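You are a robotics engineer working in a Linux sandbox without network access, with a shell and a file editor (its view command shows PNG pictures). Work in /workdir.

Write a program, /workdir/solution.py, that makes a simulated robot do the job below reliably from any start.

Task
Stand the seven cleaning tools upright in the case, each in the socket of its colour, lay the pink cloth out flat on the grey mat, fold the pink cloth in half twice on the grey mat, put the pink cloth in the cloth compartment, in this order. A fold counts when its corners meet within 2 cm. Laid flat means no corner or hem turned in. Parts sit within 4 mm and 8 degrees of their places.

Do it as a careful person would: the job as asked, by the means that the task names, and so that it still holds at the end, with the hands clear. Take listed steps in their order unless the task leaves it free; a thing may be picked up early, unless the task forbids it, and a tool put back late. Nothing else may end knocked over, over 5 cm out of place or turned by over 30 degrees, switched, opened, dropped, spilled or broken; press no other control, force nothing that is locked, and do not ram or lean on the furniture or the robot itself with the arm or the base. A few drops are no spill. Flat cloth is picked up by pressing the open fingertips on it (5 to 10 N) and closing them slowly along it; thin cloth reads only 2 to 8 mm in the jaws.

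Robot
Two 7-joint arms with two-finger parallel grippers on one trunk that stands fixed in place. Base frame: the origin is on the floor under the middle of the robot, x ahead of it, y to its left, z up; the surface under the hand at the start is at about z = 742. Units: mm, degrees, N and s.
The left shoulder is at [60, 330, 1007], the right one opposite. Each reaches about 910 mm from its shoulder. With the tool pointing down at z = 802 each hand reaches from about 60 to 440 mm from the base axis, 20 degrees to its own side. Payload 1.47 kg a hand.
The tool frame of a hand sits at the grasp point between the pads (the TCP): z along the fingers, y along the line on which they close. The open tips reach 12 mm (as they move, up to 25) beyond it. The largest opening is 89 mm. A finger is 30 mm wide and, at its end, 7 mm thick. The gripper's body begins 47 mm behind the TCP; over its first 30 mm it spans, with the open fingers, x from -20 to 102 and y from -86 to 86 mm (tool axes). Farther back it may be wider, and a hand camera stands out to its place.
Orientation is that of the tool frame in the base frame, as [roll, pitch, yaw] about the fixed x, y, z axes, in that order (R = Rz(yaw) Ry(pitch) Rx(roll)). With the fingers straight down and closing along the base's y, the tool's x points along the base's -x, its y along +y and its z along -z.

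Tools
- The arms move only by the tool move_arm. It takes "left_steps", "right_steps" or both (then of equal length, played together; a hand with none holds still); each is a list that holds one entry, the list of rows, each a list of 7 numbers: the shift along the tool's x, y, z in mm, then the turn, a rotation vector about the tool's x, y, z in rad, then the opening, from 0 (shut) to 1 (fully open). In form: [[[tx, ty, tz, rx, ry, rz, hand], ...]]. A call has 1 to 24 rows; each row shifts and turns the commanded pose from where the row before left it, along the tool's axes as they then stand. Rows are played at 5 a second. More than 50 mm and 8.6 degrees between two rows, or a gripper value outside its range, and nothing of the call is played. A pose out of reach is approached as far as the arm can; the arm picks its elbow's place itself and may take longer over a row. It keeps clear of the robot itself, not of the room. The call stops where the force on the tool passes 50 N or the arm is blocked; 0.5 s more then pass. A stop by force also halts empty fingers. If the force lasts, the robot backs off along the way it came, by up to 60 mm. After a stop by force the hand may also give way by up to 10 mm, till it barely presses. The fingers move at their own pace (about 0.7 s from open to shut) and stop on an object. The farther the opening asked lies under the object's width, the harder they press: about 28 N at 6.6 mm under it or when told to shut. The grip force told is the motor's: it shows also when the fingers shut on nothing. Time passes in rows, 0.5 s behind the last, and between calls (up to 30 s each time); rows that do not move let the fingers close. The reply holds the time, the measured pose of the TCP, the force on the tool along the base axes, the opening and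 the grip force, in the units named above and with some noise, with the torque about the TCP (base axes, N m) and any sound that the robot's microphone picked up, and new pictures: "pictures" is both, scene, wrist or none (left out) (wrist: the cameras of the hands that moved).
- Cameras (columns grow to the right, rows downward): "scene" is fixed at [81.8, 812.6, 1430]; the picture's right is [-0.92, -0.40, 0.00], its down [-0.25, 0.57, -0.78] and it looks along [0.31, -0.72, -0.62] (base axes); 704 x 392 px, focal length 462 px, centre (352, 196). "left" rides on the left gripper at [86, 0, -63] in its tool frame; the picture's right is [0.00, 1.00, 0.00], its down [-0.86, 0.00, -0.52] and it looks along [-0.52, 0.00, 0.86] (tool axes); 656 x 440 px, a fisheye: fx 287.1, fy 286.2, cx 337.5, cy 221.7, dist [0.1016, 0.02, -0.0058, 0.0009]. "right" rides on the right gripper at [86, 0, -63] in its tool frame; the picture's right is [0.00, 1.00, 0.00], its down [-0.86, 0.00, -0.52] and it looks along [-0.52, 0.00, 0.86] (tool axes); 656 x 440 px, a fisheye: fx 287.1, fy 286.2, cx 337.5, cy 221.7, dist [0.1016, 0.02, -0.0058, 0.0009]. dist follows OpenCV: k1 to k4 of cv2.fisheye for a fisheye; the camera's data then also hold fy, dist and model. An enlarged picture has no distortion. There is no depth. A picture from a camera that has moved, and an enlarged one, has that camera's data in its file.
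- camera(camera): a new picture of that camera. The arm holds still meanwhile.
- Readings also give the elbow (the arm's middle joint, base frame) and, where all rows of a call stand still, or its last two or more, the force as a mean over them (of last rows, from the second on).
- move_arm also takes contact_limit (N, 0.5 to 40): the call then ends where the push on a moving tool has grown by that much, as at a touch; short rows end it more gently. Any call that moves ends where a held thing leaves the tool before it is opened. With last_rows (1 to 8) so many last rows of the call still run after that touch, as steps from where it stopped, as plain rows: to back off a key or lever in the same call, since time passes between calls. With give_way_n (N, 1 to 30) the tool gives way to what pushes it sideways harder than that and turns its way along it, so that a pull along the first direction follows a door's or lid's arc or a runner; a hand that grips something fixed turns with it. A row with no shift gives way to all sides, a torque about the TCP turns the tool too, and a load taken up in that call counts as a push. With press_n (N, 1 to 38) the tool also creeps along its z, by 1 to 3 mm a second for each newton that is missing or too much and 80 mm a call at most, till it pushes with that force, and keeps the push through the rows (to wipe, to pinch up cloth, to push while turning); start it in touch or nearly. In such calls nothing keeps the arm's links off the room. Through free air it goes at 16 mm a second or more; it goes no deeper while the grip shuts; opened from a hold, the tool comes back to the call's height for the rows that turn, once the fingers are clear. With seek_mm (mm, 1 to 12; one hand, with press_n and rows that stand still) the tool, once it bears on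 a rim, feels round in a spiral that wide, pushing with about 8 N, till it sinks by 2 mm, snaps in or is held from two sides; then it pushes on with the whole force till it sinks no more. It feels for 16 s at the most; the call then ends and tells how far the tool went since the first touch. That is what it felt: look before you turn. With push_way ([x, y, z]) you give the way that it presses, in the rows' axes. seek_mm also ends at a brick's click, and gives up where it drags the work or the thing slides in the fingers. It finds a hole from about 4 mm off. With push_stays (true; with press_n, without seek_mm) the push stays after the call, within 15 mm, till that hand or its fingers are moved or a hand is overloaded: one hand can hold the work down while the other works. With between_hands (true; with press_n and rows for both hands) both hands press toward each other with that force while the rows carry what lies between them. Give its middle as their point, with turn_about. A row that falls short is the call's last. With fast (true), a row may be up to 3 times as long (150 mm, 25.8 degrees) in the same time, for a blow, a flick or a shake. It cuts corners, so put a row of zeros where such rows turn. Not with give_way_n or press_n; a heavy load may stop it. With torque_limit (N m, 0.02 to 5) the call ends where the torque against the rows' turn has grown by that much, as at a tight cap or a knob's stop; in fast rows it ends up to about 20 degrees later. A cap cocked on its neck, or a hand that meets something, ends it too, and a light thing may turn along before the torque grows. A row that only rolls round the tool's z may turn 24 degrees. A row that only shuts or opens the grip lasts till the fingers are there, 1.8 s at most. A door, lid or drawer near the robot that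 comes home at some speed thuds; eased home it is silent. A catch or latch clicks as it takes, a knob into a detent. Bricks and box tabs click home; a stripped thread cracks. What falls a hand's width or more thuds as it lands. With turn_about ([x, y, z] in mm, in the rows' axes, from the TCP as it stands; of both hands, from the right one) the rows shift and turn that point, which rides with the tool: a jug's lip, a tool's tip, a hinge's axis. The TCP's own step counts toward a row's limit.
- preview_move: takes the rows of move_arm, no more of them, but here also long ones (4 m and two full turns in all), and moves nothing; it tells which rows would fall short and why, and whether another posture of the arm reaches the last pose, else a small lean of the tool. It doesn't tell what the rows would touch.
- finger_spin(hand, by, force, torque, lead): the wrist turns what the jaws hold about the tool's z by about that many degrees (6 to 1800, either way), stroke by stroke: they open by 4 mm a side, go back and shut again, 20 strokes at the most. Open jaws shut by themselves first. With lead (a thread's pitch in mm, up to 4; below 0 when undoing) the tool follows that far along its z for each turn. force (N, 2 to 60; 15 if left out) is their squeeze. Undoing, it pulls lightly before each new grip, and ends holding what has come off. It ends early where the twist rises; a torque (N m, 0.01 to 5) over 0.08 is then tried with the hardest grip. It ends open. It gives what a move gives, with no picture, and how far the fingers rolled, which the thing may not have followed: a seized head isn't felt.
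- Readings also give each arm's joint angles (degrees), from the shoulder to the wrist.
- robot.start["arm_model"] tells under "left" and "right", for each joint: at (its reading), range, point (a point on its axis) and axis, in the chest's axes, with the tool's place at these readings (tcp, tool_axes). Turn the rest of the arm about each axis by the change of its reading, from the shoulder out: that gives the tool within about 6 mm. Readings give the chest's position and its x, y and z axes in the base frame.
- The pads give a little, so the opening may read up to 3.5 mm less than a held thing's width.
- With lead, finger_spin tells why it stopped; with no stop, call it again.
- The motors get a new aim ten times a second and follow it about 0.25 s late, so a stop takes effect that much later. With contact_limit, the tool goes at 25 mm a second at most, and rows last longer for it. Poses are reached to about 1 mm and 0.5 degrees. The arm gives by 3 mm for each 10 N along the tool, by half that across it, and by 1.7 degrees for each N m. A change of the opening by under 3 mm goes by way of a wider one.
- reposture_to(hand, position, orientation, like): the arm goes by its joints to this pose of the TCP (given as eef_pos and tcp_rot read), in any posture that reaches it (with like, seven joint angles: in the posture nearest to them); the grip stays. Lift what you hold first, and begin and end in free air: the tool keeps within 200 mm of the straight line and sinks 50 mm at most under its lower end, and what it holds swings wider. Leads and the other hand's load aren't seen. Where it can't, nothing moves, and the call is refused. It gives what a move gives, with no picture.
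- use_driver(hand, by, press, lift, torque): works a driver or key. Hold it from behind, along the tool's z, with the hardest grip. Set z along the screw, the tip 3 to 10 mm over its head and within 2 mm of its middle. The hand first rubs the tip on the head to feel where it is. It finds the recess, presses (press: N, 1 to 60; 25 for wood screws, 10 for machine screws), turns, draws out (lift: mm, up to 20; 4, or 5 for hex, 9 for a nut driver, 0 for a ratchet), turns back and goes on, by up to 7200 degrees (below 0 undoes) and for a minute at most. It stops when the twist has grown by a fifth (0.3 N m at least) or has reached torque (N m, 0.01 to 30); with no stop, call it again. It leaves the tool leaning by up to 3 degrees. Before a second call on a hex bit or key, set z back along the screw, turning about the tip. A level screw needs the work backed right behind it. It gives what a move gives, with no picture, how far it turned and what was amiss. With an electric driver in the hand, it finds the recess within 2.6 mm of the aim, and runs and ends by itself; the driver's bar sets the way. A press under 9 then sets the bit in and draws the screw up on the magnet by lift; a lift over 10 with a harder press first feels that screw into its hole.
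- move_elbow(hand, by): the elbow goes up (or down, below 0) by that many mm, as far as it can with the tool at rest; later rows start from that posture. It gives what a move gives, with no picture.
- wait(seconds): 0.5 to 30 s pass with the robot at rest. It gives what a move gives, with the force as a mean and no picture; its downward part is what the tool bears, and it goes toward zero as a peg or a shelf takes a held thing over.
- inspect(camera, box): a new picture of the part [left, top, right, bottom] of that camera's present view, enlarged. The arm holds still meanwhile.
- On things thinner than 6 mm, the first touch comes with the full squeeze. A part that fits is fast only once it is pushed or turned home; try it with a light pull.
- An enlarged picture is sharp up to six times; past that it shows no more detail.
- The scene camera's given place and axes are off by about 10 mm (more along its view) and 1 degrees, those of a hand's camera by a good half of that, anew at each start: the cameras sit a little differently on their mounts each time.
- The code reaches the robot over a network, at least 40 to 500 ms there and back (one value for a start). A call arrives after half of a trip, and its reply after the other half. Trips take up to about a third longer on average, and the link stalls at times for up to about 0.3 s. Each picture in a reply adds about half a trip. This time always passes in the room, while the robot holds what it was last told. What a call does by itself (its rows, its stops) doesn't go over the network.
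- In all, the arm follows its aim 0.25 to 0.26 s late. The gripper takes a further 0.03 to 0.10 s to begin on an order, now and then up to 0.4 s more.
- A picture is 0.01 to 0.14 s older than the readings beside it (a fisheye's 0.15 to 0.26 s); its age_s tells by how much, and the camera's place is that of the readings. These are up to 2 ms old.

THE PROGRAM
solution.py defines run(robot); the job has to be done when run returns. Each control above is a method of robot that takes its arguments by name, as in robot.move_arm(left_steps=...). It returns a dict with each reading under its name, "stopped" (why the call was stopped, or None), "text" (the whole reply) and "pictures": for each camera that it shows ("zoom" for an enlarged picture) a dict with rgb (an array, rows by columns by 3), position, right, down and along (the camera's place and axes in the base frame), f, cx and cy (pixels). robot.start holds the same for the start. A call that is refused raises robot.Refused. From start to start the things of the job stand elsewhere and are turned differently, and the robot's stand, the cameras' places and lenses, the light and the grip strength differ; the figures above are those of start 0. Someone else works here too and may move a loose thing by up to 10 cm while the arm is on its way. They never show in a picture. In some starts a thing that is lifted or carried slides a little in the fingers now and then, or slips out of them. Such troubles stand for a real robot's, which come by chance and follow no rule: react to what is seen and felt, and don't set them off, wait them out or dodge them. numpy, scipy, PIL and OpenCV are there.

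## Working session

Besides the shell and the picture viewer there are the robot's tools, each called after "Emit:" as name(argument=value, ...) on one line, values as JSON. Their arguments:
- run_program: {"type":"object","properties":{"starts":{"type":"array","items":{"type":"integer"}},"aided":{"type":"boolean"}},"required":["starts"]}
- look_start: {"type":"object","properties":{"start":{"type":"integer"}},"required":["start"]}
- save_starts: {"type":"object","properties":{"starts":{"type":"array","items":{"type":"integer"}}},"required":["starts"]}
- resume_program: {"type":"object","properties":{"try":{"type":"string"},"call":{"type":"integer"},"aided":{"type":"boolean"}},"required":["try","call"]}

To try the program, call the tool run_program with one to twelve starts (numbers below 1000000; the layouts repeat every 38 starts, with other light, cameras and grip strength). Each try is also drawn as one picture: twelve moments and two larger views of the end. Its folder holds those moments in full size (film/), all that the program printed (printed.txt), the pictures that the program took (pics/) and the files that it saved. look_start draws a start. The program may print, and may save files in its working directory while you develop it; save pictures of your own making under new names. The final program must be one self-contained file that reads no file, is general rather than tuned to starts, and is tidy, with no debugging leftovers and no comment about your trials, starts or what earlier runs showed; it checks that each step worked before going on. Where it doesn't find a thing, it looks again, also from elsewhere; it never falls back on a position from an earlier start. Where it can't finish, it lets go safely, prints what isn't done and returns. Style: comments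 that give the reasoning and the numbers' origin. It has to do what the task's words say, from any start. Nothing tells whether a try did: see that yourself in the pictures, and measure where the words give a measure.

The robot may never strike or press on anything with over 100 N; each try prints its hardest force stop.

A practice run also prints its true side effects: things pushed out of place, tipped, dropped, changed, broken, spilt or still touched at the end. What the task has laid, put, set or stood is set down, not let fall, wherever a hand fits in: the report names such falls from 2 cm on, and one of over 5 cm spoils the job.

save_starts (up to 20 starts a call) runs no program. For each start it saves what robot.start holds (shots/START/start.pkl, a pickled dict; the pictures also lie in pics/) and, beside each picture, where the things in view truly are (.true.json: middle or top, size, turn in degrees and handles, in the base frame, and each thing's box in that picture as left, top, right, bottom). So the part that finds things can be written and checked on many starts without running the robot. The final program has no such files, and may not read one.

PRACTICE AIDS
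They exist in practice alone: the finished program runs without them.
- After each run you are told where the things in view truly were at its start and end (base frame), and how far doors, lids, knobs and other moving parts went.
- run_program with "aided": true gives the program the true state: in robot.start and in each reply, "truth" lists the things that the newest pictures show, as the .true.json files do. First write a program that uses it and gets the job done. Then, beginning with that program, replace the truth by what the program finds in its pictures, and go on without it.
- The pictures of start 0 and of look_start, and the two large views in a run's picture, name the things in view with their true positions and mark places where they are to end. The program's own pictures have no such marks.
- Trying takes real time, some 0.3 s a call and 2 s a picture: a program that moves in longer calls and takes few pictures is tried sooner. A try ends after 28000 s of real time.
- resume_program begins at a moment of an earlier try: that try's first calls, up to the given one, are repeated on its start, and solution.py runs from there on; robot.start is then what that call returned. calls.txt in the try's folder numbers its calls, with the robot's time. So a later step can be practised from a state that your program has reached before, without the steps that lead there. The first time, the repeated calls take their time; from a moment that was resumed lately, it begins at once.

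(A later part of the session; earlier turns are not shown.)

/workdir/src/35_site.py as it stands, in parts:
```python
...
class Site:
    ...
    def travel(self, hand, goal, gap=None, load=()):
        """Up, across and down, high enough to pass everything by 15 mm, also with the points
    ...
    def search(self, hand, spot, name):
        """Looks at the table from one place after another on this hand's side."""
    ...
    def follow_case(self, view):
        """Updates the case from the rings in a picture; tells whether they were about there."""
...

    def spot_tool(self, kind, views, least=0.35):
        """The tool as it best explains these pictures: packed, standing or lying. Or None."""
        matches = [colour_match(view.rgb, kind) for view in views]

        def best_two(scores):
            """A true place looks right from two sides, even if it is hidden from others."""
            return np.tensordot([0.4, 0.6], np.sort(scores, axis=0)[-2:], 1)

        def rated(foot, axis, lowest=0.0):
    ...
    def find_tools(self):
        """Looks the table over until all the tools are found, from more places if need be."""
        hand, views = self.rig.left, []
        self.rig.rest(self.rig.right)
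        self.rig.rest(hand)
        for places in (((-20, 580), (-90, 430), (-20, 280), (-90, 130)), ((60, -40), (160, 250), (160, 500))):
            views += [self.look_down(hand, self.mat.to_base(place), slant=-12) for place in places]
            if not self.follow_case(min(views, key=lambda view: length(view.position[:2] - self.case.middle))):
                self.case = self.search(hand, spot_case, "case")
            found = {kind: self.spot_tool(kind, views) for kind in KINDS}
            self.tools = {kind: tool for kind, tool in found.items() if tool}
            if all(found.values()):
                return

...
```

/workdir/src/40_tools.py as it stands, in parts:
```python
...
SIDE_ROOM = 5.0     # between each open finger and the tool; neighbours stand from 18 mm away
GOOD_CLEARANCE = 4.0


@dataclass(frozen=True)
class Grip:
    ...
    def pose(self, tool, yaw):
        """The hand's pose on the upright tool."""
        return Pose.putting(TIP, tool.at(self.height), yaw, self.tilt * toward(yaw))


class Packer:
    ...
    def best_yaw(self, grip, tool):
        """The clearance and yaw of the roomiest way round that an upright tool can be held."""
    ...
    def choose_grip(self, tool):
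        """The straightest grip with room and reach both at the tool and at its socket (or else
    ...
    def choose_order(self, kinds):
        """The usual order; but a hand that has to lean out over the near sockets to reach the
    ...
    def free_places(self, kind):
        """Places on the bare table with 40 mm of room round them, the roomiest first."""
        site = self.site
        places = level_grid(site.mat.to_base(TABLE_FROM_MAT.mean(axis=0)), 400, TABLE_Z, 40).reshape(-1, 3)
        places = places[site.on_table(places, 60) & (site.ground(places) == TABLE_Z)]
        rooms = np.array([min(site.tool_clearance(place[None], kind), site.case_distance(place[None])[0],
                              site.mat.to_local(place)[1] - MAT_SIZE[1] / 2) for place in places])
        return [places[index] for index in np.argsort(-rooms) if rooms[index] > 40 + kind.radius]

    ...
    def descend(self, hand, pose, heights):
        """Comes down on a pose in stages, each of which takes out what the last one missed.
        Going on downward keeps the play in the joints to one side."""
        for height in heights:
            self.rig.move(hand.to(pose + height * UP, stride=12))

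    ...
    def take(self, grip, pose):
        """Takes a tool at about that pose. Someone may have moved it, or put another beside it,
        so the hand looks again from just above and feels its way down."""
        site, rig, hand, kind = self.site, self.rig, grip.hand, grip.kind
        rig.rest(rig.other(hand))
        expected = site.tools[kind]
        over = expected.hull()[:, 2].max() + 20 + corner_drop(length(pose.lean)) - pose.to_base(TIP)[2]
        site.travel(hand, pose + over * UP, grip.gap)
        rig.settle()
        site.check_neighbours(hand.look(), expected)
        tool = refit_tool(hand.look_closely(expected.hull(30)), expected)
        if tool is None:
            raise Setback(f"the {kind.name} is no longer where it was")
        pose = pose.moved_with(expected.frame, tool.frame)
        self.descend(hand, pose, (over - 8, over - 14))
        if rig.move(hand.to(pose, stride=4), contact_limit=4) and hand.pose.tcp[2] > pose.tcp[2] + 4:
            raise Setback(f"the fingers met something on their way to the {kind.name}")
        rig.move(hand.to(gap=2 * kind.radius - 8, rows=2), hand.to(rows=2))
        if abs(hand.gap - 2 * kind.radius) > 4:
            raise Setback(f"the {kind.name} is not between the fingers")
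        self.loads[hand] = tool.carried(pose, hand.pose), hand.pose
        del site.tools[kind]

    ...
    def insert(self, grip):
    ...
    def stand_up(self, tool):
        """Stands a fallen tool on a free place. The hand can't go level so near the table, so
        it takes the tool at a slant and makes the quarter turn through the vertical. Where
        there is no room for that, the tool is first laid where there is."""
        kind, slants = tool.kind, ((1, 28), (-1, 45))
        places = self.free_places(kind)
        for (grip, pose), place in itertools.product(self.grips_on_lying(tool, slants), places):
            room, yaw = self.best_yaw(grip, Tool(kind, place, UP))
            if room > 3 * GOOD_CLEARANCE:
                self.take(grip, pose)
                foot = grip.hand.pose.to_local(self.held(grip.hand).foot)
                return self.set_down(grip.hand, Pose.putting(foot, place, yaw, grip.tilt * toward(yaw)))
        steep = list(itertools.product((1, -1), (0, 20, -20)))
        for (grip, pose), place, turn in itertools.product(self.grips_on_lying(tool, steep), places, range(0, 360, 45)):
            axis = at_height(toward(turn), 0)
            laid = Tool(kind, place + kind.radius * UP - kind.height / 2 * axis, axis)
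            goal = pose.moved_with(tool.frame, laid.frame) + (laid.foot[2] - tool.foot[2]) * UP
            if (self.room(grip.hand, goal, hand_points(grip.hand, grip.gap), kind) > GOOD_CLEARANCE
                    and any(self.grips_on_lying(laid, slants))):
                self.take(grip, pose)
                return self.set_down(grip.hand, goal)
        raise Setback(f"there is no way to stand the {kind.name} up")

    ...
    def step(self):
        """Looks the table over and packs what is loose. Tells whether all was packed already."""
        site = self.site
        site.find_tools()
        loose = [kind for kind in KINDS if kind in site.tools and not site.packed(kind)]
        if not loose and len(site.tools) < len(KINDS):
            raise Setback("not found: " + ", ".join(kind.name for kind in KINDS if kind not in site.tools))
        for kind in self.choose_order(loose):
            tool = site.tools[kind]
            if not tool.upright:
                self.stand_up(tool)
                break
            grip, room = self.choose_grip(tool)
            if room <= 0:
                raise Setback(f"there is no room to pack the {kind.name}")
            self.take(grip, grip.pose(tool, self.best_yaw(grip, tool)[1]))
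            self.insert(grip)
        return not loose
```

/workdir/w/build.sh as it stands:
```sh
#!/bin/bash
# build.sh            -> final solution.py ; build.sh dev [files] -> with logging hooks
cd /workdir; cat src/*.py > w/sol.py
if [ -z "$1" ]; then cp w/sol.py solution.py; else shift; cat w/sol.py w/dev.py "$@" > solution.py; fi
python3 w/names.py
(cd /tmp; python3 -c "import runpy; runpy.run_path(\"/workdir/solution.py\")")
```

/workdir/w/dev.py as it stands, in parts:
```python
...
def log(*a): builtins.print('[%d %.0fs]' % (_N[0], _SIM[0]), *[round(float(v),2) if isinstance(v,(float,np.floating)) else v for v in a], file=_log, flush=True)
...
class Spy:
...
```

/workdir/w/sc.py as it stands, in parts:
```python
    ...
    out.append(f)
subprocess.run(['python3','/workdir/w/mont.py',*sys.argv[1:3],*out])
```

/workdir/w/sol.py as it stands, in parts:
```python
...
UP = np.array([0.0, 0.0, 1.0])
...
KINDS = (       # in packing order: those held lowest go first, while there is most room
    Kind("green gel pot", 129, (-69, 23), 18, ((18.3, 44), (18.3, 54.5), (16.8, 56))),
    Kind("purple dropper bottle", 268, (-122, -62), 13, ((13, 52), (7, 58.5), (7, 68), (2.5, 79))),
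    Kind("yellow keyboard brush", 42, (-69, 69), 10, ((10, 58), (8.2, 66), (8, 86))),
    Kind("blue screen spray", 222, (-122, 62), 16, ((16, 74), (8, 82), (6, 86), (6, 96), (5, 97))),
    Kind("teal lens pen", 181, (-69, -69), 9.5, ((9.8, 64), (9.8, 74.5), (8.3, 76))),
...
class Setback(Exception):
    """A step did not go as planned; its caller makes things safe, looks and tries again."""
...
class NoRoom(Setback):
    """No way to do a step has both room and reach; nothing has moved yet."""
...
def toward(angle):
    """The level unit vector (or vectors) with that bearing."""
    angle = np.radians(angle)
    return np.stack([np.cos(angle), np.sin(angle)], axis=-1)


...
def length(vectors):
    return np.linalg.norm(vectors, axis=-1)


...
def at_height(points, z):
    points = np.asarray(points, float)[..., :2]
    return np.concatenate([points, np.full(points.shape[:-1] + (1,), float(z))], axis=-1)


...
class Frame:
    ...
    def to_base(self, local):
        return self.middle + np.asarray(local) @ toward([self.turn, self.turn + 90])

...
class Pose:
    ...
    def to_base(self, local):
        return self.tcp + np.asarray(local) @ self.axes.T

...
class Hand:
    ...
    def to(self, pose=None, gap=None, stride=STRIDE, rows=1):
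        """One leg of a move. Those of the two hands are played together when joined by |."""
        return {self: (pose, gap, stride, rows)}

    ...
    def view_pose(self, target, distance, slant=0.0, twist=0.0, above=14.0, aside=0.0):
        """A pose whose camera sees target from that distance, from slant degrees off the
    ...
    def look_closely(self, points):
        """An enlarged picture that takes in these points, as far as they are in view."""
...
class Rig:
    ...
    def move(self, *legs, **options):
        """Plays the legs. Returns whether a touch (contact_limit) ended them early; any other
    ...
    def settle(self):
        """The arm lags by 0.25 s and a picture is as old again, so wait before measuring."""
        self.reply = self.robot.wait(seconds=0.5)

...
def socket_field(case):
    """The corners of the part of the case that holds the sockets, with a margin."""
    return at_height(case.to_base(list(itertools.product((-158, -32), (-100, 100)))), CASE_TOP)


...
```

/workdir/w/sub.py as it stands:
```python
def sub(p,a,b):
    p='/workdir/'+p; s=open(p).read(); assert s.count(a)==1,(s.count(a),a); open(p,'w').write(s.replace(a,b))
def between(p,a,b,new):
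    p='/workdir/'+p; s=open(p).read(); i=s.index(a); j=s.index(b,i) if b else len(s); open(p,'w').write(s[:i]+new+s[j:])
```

```bash
cd /workdir; cat src/30_find.py src/32_toolsee.py
```

```text
# ------------------------------------------------------------------------------------------
# Finding the case and the mat, and calibrating the cameras
# ------------------------------------------------------------------------------------------
def colour_match(rgb, kind):
    """From 0 to 1: how much each pixel has this tool's colour."""
    hue, saturation, value = cv2.split(cv2.cvtColor(rgb / 255, cv2.COLOR_RGB2HSV))
    off = wrap(hue - kind.hue)
    # A hue belongs to the nearest of the tools' and the cloth's, up to 25 degrees away.
    others = wrap(np.array([k.hue for k in KINDS if k is not kind] + [CLOTH_HUE]) - kind.hue)
    room = np.minimum(min(25, others[others > 0].min() / 2) - off,
                      off - max(-25, others[others < 0].max() / 2))
    # The bluish mat and warm shadows reach a saturation of 0.3, other greys half of that.
    # In the dark, hue means nothing.
    grey = 0.27 if kind.hue < 60 or 200 < kind.hue < 240 else 0.15
    return (np.clip(0.5 + room / 6, 0, 1) * np.clip((saturation - grey) / 0.12, 0, 1)
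            * np.clip((saturation * value - 0.03) / 0.04, 0, 1)).astype(np.float32)


def spot_case(view):
    """The case's rough frame, where the seven rings fit the picture best, or None."""
    pitch = 2.0
    grid = level_grid(view.position, 560, CASE_TOP, pitch)
    radii = length(level_grid(np.zeros(2), 30, 0, pitch))
    ring_maps = []
    for kind in KINDS:
        off = np.abs(radii - (kind.radius + SOCKET_PLAY + RING_WIDTH / 2))
        ring, beside = off <= 2, (off >= 4) & (off <= 7)
        kernel = (ring / ring.sum() - beside / beside.sum()).astype(np.float32)
        match = cv2.filter2D(view.resample(colour_match(view.rgb, kind), grid), -1, kernel)
        ring_maps.append(cv2.dilate(np.clip(match, 0, 0.4) / 0.4, np.ones((3, 3))) + 0.2 * match)
    best_score, best = 3.0, None        # as good as three clear rings; chance gives under two
    for turn in range(-180, 180, 2):
        total = 0
        for kind, ring_map in zip(KINDS, ring_maps):
            shift = np.rint(Frame(np.zeros(2), turn).to_base(kind.socket) / pitch).astype(int)
            total = total + np.roll(ring_map, -shift[::-1], axis=(0, 1))
        if total.max() > best_score:
            best_score, best = total.max(), Frame(grid[peak(total)][:2], turn)
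    return best


def socket_field(case):
    """The corners of the part of the case that holds the sockets, with a margin."""
    return at_height(case.to_base(list(itertools.product((-158, -32), (-100, 100)))), CASE_TOP)


def edge_offsets(profiles, steps):
    """Where profiles, sampled at steps from inside to outside, fall; and by how much. The
    area under a profile gives the edge's place finer than a pixel, however blurred it is."""
    inside, outside = profiles[:, :4].mean(axis=1), profiles[:, -4:].mean(axis=1)
    fall = inside - outside
    share = np.clip((profiles - outside[:, None]) / np.maximum(fall, 1e-6)[:, None], 0, 1)
    return steps[0] + (steps[1] - steps[0]) * (share.sum(axis=1) - 0.5), fall


def ring_middles(view, case):
    """The middle of each ring that shows well, within 18 mm of where the case has it."""
    spokes = toward(np.arange(0, 360, 7.5))
    chroma = np.ptp(view.rgb, axis=2)
    matches = {kind: colour_match(view.rgb, kind) for kind in KINDS}

    def around(image, middles, radii):
        points = middles[..., None, None, :] + np.asarray(radii)[:, None] * spokes[:, None, :]
        return view.sample(image, at_height(points, CASE_TOP))

    def fit(kind, middles):
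        values = around(matches[kind], middles, kind.radius + SOCKET_PLAY + RING_WIDTH + np.array([-2, 2]))
        return values[..., 0] - values[..., 1]

    wide, near = (level_grid(np.zeros(2), half, 0, pitch)[..., :2].reshape(-1, 2)
                  for half, pitch in ((18, 1.5), (5, 0.5)))
    shift = wide[np.argmax(sum(fit(k, case.to_base(k.socket) + wide).mean(axis=1) for k in KINDS))]
    steps = np.linspace(-2, 2, 41)
    found = {}
    for kind in KINDS:
        outer = kind.radius + SOCKET_PLAY + RING_WIDTH
        middles = case.to_base(kind.socket) + shift + near
        scores = fit(kind, middles).mean(axis=1)
        middle = middles[scores >= scores.max() - 0.02].mean(axis=0)
        for _ in range(2):
            offsets, fall = edge_offsets(around(chroma, middle, outer + steps), steps)
            clear = (fall > 12) & (fit(kind, middle) > 0.3)
            if clear.mean() < 0.55:     # a circle is well fixed by more than half of it
                break
            circle = least_squares(lambda x: offsets[clear] - x[2] - spokes[clear] @ x[:2],
                                   np.zeros(3), loss="soft_l1", f_scale=0.1).x
            middle = middle + circle[:2]
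        else:
            found[kind] = middle
    return found


def fit_frame(local, seen):
    """The frame that carries the local points nearest to those seen."""
    a, b = (points @ [1, 1j] for points in (local - local.mean(axis=0), seen - seen.mean(axis=0)))
    turn = np.degrees(np.angle(np.sum(b * a.conj())))
    return Frame(seen.mean(axis=0) - Frame(np.zeros(2), turn).to_base(local.mean(axis=0)), turn)


def fit_mount(sightings, case, doubt):
    """The camera's mount and the case's frame that explain (picture, kinds, pixels) sightings
    of the rings, and each sighting's remaining error. The case is known to doubt mm."""
    def errors(x):
        frame = Frame(x[6:8], x[8])
        return [View(picture, x[:6]).on_level(pixels, CASE_TOP)[:, :2]
                - frame.to_base([kind.socket for kind in kinds]) for picture, kinds, pixels in sightings]

    def residuals(x):
        # A weak pull toward the given mount, which is good to some 6 mm and 0.6 degrees.
        return np.r_[np.concatenate(errors(x)).ravel(), 0.2 * x[:3] / 6, 0.2 * x[3:6] / 0.6,
                     0.2 * (x[6:8] - case.middle) / doubt]

    x = least_squares(residuals, np.r_[np.zeros(6), case.middle, case.turn]).x
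    return x[:6], Frame(x[6:8], x[8]), np.array([length(e).mean() for e in errors(x)])


def spot_mat(view):
    """The mat's frame, or None: the rectangle of its size that is darker and bluer than what
    lies round it."""
    pitch = 2.0
    grid = level_grid(view.position, 560, MAT_Z, pitch)
    red, _, blue = cv2.split(np.log(view.resample(cv2.GaussianBlur(view.rgb, (0, 0), 0.8), grid) + 10))
    shown = cv2.erode(view.shows(grid).astype(np.uint8), np.ones((7, 7)))
    best_score, best = 0.45, None       # nearly half of the border shows clearly
    for turn in range(-44, 46, 2):
        total = np.zeros_like(red)
        for side in range(4):
            outward, along = toward([turn + 90 * side, turn + 90 * side + 90])
            across, width = MAT_SIZE[side % 2], MAT_SIZE[1 - side % 2]
            step = np.rint(2 * outward).astype(int)[::-1]
            brighter, redder = (np.roll(image, -step, axis=(0, 1)) - np.roll(image, step, axis=(0, 1))
                                for image in (red, red - blue))
            border = np.minimum(brighter / 0.25, redder / 0.08)
            border = (np.clip(border, 0, 1) + 0.05 * np.clip(border, 0, 3)) * shown
            for place in np.linspace(-0.45, 0.45, 10):
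                shift = np.rint((outward * across / 2 + along * width * place) / pitch).astype(int)
                total += np.roll(border, -shift[::-1], axis=(0, 1)) / 40
        if total.max() > best_score:
            best_score, best = total.max(), Frame(grid[peak(total)][:2], turn)
    return best


# ------------------------------------------------------------------------------------------
# Seeing the tools
# ------------------------------------------------------------------------------------------
@dataclass(frozen=True)
class Tool:
    """Where a tool is. With arrays for foot and axis it stands for many guesses at once."""
    kind: Kind
    foot: np.ndarray        # the middle of its underside
    axis: np.ndarray

    @property
    def upright(self):
        return self.axis[2] > 0.9

    @property
    def frame(self):
        return Frame(self.foot[:2], 0.0 if self.upright else bearing(self.axis))

    def at(self, height):
        return self.foot + height * self.axis

    def carried(self, start, end):
        """Where it is once the hand that holds it has gone from one pose to the other."""
        return Tool(self.kind, end.to_base(start.to_local(self.foot)), end.axes @ start.axes.T @ self.axis)

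    def distance(self, points):
        kind, offsets = self.kind, points - self.foot
        along = offsets @ self.axis
        aside = length(offsets - along[:, None] * self.axis)
        # Caps jut out a little; on a shoulder sits a low cone, and then a neck of up to 8.5 mm.
        return np.minimum(outside(aside - kind.radius - 0.5, -along, along - min(kind.shoulder + 6, kind.height)),
                          outside(aside - 8.5, -along, along - kind.height))

    def surface(self, eye, heights, angles, beyond=0.0):
        """Points on its side (or that far beyond), at angles from the line that faces the eye."""
        across = unit(np.cross(self.axis, eye - self.foot))
        frame = np.stack(np.broadcast_arrays(np.cross(across, self.axis), across, self.axis), axis=-2)
        local = [[*(self.kind.radius + beyond) * toward(angle), height]
                 for height in heights for angle in angles]
        return self.foot[..., None, :] + np.array(local) @ frame

    def hull(self, beyond=0.0):
        heights = np.linspace(-beyond, self.kind.height + beyond, 9)
        return self.surface(np.zeros(3), heights, range(0, 360, 30), beyond)

    def likeness(self, view, match, lowest=0.0):
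        """From 0 to 1: how well the colour in a picture fills this body, and ends at its edges."""
        body, eye = self.kind.body, view.position
        heights = np.linspace(lowest + 5, body - 5, 6)

        def colour(*where):
            return view.sample(match, self.surface(eye, *where)).mean(axis=-1)

        spill = (2 * colour(heights, (-90, 90), 4) + colour([lowest - 9], (-25, 0, 25), 4)
                 + colour([self.kind.height - 4], [0], -self.kind.radius)) / 4
        # Seen from its end, the side is too narrow to tell anything.
        side_on = length(np.cross(unit(eye - self.at(body / 2)), self.axis))
        return np.maximum(colour(heights, (-45, 0, 45)) - 1.5 * spill, 0) * np.clip(side_on / 0.15 - 1, 0, 1)

    def edges(self, eye):
        """Points on the edges that the eye sees, and for each a direction along its edge."""
        rims = ((self.kind.radius, 1.0), *self.kind.rims)
        aside = length(np.cross(eye - self.foot, self.axis))
        points, further = [], []
        for (radius, height), (next_radius, next_height) in zip(rims, (*rims[1:], (0, 0))):
            beyond = radius - self.kind.radius
            arc = np.linspace(-70, 70, 15) if next_radius else np.arange(0, 360, 15)
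            points.append(self.surface(eye, [height], arc, beyond))
            further.append(self.surface(eye, [height], arc + 1, beyond))
            if abs(next_radius - radius) < 0.5:     # a straight side, with its two outlines
                grazing = np.degrees(np.arccos(min(radius / aside, 0.9)))
                heights = np.arange(height + 2, next_height - 1, 3)
                points.append(self.surface(eye, heights, (-grazing, grazing), beyond))
                further.append(points[-1] + self.axis)
        return np.concatenate(points), np.concatenate(further) - np.concatenate(points)


def fit_tool(view, place, doubts):
    """The tool's exact pose in a close picture, or None if it is not there. place(x) gives the
    pose for a few numbers x, each of which is mostly within its doubt of zero. The pose is
    the one whose edges cross the most contrast, searched in ever finer grids."""
    eye, count = view.position, len(doubts)
    kind = place(np.zeros(count)).kind
    channels = cv2.split(np.log(cv2.GaussianBlur(view.rgb, (0, 0), 1.0) + 25))
    grid = np.array(list(itertools.product(np.linspace(-1, 1, {2: 41, 3: 21, 4: 13}[count]), repeat=count)))
    x = np.zeros(count)
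    for reach in (12.0, 4.0, 1.5, 0.5):
        points, along = place(x).edges(eye)
        across = unit(np.cross(eye - points, along))
        steps = np.arange(-2 * reach - 1, 2 * reach + 1, 0.1)
        lines = points[:, None] + steps[:, None] * across[:, None]
        slopes = [gaussian_filter1d(view.sample(channel, lines), 2, order=1) / 0.1 for channel in channels]
        contrast = np.tanh(np.linalg.norm(slopes, axis=0) / 0.5)     # so that no edge outshouts the rest
        contrast = gaussian_filter1d(maximum_filter1d(contrast, 1 + 2 * int(reach / 2)), reach / 2)
        # How far each edge moves with each number; the grid is spread evenly over such moves.
        rates = np.stack([np.sum((place(x + step).edges(eye)[0] - points) * across, axis=1)
                          for step in np.eye(count)])
        spread = rates @ rates.T / len(points) + 0.16 * np.eye(count)
        changes = reach * grid @ np.linalg.inv(np.linalg.cholesky(spread))
        cells = np.clip(np.rint((changes @ rates - steps[0]) / 0.1).astype(int), 0, len(steps) - 1)
        scores = contrast[np.arange(len(points)), cells].mean(axis=1)
        scores -= 0.025 * np.sum(np.log1p(((x + changes) / doubts) ** 2), axis=1)
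        x = x + changes[np.argmax(scores)]
    log('    fit', x, scores.max(), place(x).likeness(view, colour_match(view.rgb, kind)))
    # A tool scores about 0.7 and clutter 0.3; the right colour, where it shows, adds to that.
    return place(x) if scores.max() + 0.2 * place(x).likeness(view, colour_match(view.rgb, kind)) > 0.45 else None


def refit_tool(view, tool):
    """A tool that stands or lies where it was, give or take a centimetre, or None."""
    if tool.upright:
        return fit_tool(view, lambda x: Tool(tool.kind, tool.foot + [*x, 0], UP), (10, 10))
    half = tool.kind.body / 2

    def place(x):
        axis = at_height(toward(bearing(tool.axis) + x[2]), 0)
        return Tool(tool.kind, tool.at(half) + [x[0], x[1], 0] - half * axis, axis)

    return fit_tool(view, place, (10, 10, 15))


def refit_held(view, tool, pose):
    """A held tool as it really sits: between flat pads it can slide and pivot, and across
    them it seems a little off by what is left of the camera's error."""
    pivot = (pose.to_base(TIP) - tool.foot) @ tool.axis

    def place(x):
        axis = Rotation.from_rotvec(x[3] * pose.axes[:, 1], degrees=True).apply(tool.axis)
        return Tool(tool.kind, tool.at(pivot) + pose.axes @ x[:3] - pivot * axis, axis)

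    return fit_tool(view, place, (1, 1.5, 3, 1))
```

```bash
cd /workdir; for d in runs/013* runs/014*; do echo $d $(grep -E '  case|PRINT' $d/log.txt | sed -E 's/\[[0-9]+ [0-9]+s\] +//; s/case (T|F)[a-z]+ ([0-9]).*/\1\2/; s/PRINT Setback: (.{0,40}).*/<\1>/' | tr '\n' ' '); done; sed -n 60,70p w/dev.py | cut -c1-250
```

```text
runs/013_start11 T5 T5 T7 T4 T3 T7 T5 T3 T2
runs/013_start13 T6 T5 T2 T4 T6 T5 T4 T5 T5
runs/013_start4 T7 T5 T4 T4 T6 T3 T4 T3 T4 T4
runs/014_start16 T3 T3 T3 T3 T6 T3 T3 T3 T3 T2 T4 T6 T3 T4 T3 T3 T3 T3 T3 F0
runs/014_start2 F0 F0 F0 F0 T6 T4 T4 T4 T4 F0 F0 F0 F0 F0 F0 F0 F0 F0
runs/014_start20 T6 T6 T6 T6 T4 T2 T6 T5 T5 T5 T5 T5 T5 T5 T4 T5
runs/014_start25 T2 T2 T2 T2 T5 T2 T2 T2 T2 T2 T2 T2 T2 T2
_hook(Site, 'follow_case', lambda r, s, v: log('  case', r, len(ring_middles(v, s.case)), s.case.middle, s.case.turn))
_hook(globals(), 'refit_tool', lambda r, v, t: log('  refit', t.kind.name, r and r.foot - t.foot, terr(r)))
_hook(globals(), 'refit_held', lambda r, v, t, p: log('  held', t.kind.name, r and (r.foot - t.foot) @ p.axes))
_hook(Packer, 'choose_grip', lambda g, s, t: None)

def _pre(obj, name, before):
    f = getattr(obj, name)
    def g(*a, **k): before(*a, **k); return f(*a, **k)
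    setattr(obj, name, g)
_pre(Packer, 'take', lambda s, g, p: log('grip', g.kind.name, g.hand.name[0], g.tilt))
def shot(v, tag='t'): cv2.imwrite('%s%04d.png' % (tag, _N[0]), np.asarray(v.picture['rgb'])[..., ::-1])
```

```bash
cd /workdir; cp -r src old/src_0230; python3 - <<'E'
import sys; sys.path.insert(0,'/workdir/w')
from sub import *
p='src/35_site.py'
sub(p,'''                self.case = self.search(hand, spot_case, "case")
            found =''','''                self.check_case(hand)
            found =''')
sub(p,'''    def spot_tool(''','''    def check_case(self, hand):
        """Looks closely at the rings, and for the whole case anew if they aren't there."""
        for slant in (0, 0, 12):
            field = socket_field(self.case)
            self.rig.move(hand.to(hand.view_pose(field.mean(axis=0), 380, slant, above=8)))
            self.rig.settle()
            if self.follow_case(hand.look_closely(field)):
                return
            self.case = self.search(hand, spot_case, "case")
        raise Setback("the rings on the case were not seen clearly")

    def spot_tool(''')
p='src/40_tools.py'
sub(p,'''        return [places[index] for index in np.argsort(-rooms) if rooms[index] > 40 + kind.radius]''',
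'''        costs = np.abs(length(places - self.rig.left.shoulder) - 560) / 5 - np.minimum(rooms, 110)
        return [places[index] for index in np.argsort(costs) if rooms[index] > 40 + kind.radius]''')
sub(p,'round them, the roomiest first.','round them; roomy ones in easy reach first.')
sub(p,'''        site.travel(hand, pose + over * UP, grip.gap)
        rig.settle()
''','''        # A steeply tilted hand has its camera right over the tool, so it looks from further back.
        end_on = expected.upright and length((pose.to_base(hand.camera_at) - expected.foot)[:2]) < 25
        site.travel(hand, pose + over * UP + end_on * at_height(-55 * toward(pose.yaw), TALLEST - kind.height), grip.gap)
        rig.settle()
''')
sub(p,'''        self.descend(hand, pose, (over - 8, over - 14))''','''        self.descend(hand, pose, end_on * [over + TALLEST - kind.height] + [over - 8, over - 14])''')
sub(p,'''GOOD_CLEARANCE = 4.0
''','''GOOD_CLEARANCE = 4.0
TALLEST = max(kind.height for kind in KINDS)
''')
sub(p,'end_on = expected.upright and length((pose.to_base(hand.camera_at) - expected.foot)[:2]) < 25','end_on = bool(expected.upright and length((pose.to_base(hand.camera_at) - expected.foot)[:2]) < 25)')
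sub(p,'raise Setback(f"there is no way to stand','raise NoRoom(f"there is no way to stand')
s=open(p).read()
a=s.index('        for kind in self.choose_order(loose):')
s=s[:a]+'''        for kind in self.choose_order(loose):
            tool = site.tools[kind]
            # One that there is no room for may get some when the others are out of its way.
            with suppress(NoRoom):
                if not tool.upright:
                    self.stand_up(tool)
                    break
                grip, room = self.choose_grip(tool)
                if room > 0:
                    self.take(grip, grip.pose(tool, self.best_yaw(grip, tool)[1]))
                    self.insert(grip)
        return not loose


'''
open(p,'w').write(s)
E
cat > w/exp4.py <<'E'
_run=run
def run(robot):
    try: _run(Spy(robot))
    except TimeoutError: log('TIME')
    except Exception: log(traceback.format_exc())
LIMIT=760
E
w/build.sh dev w/hooks.py w/exp4.py
```

```text
(no output)
```

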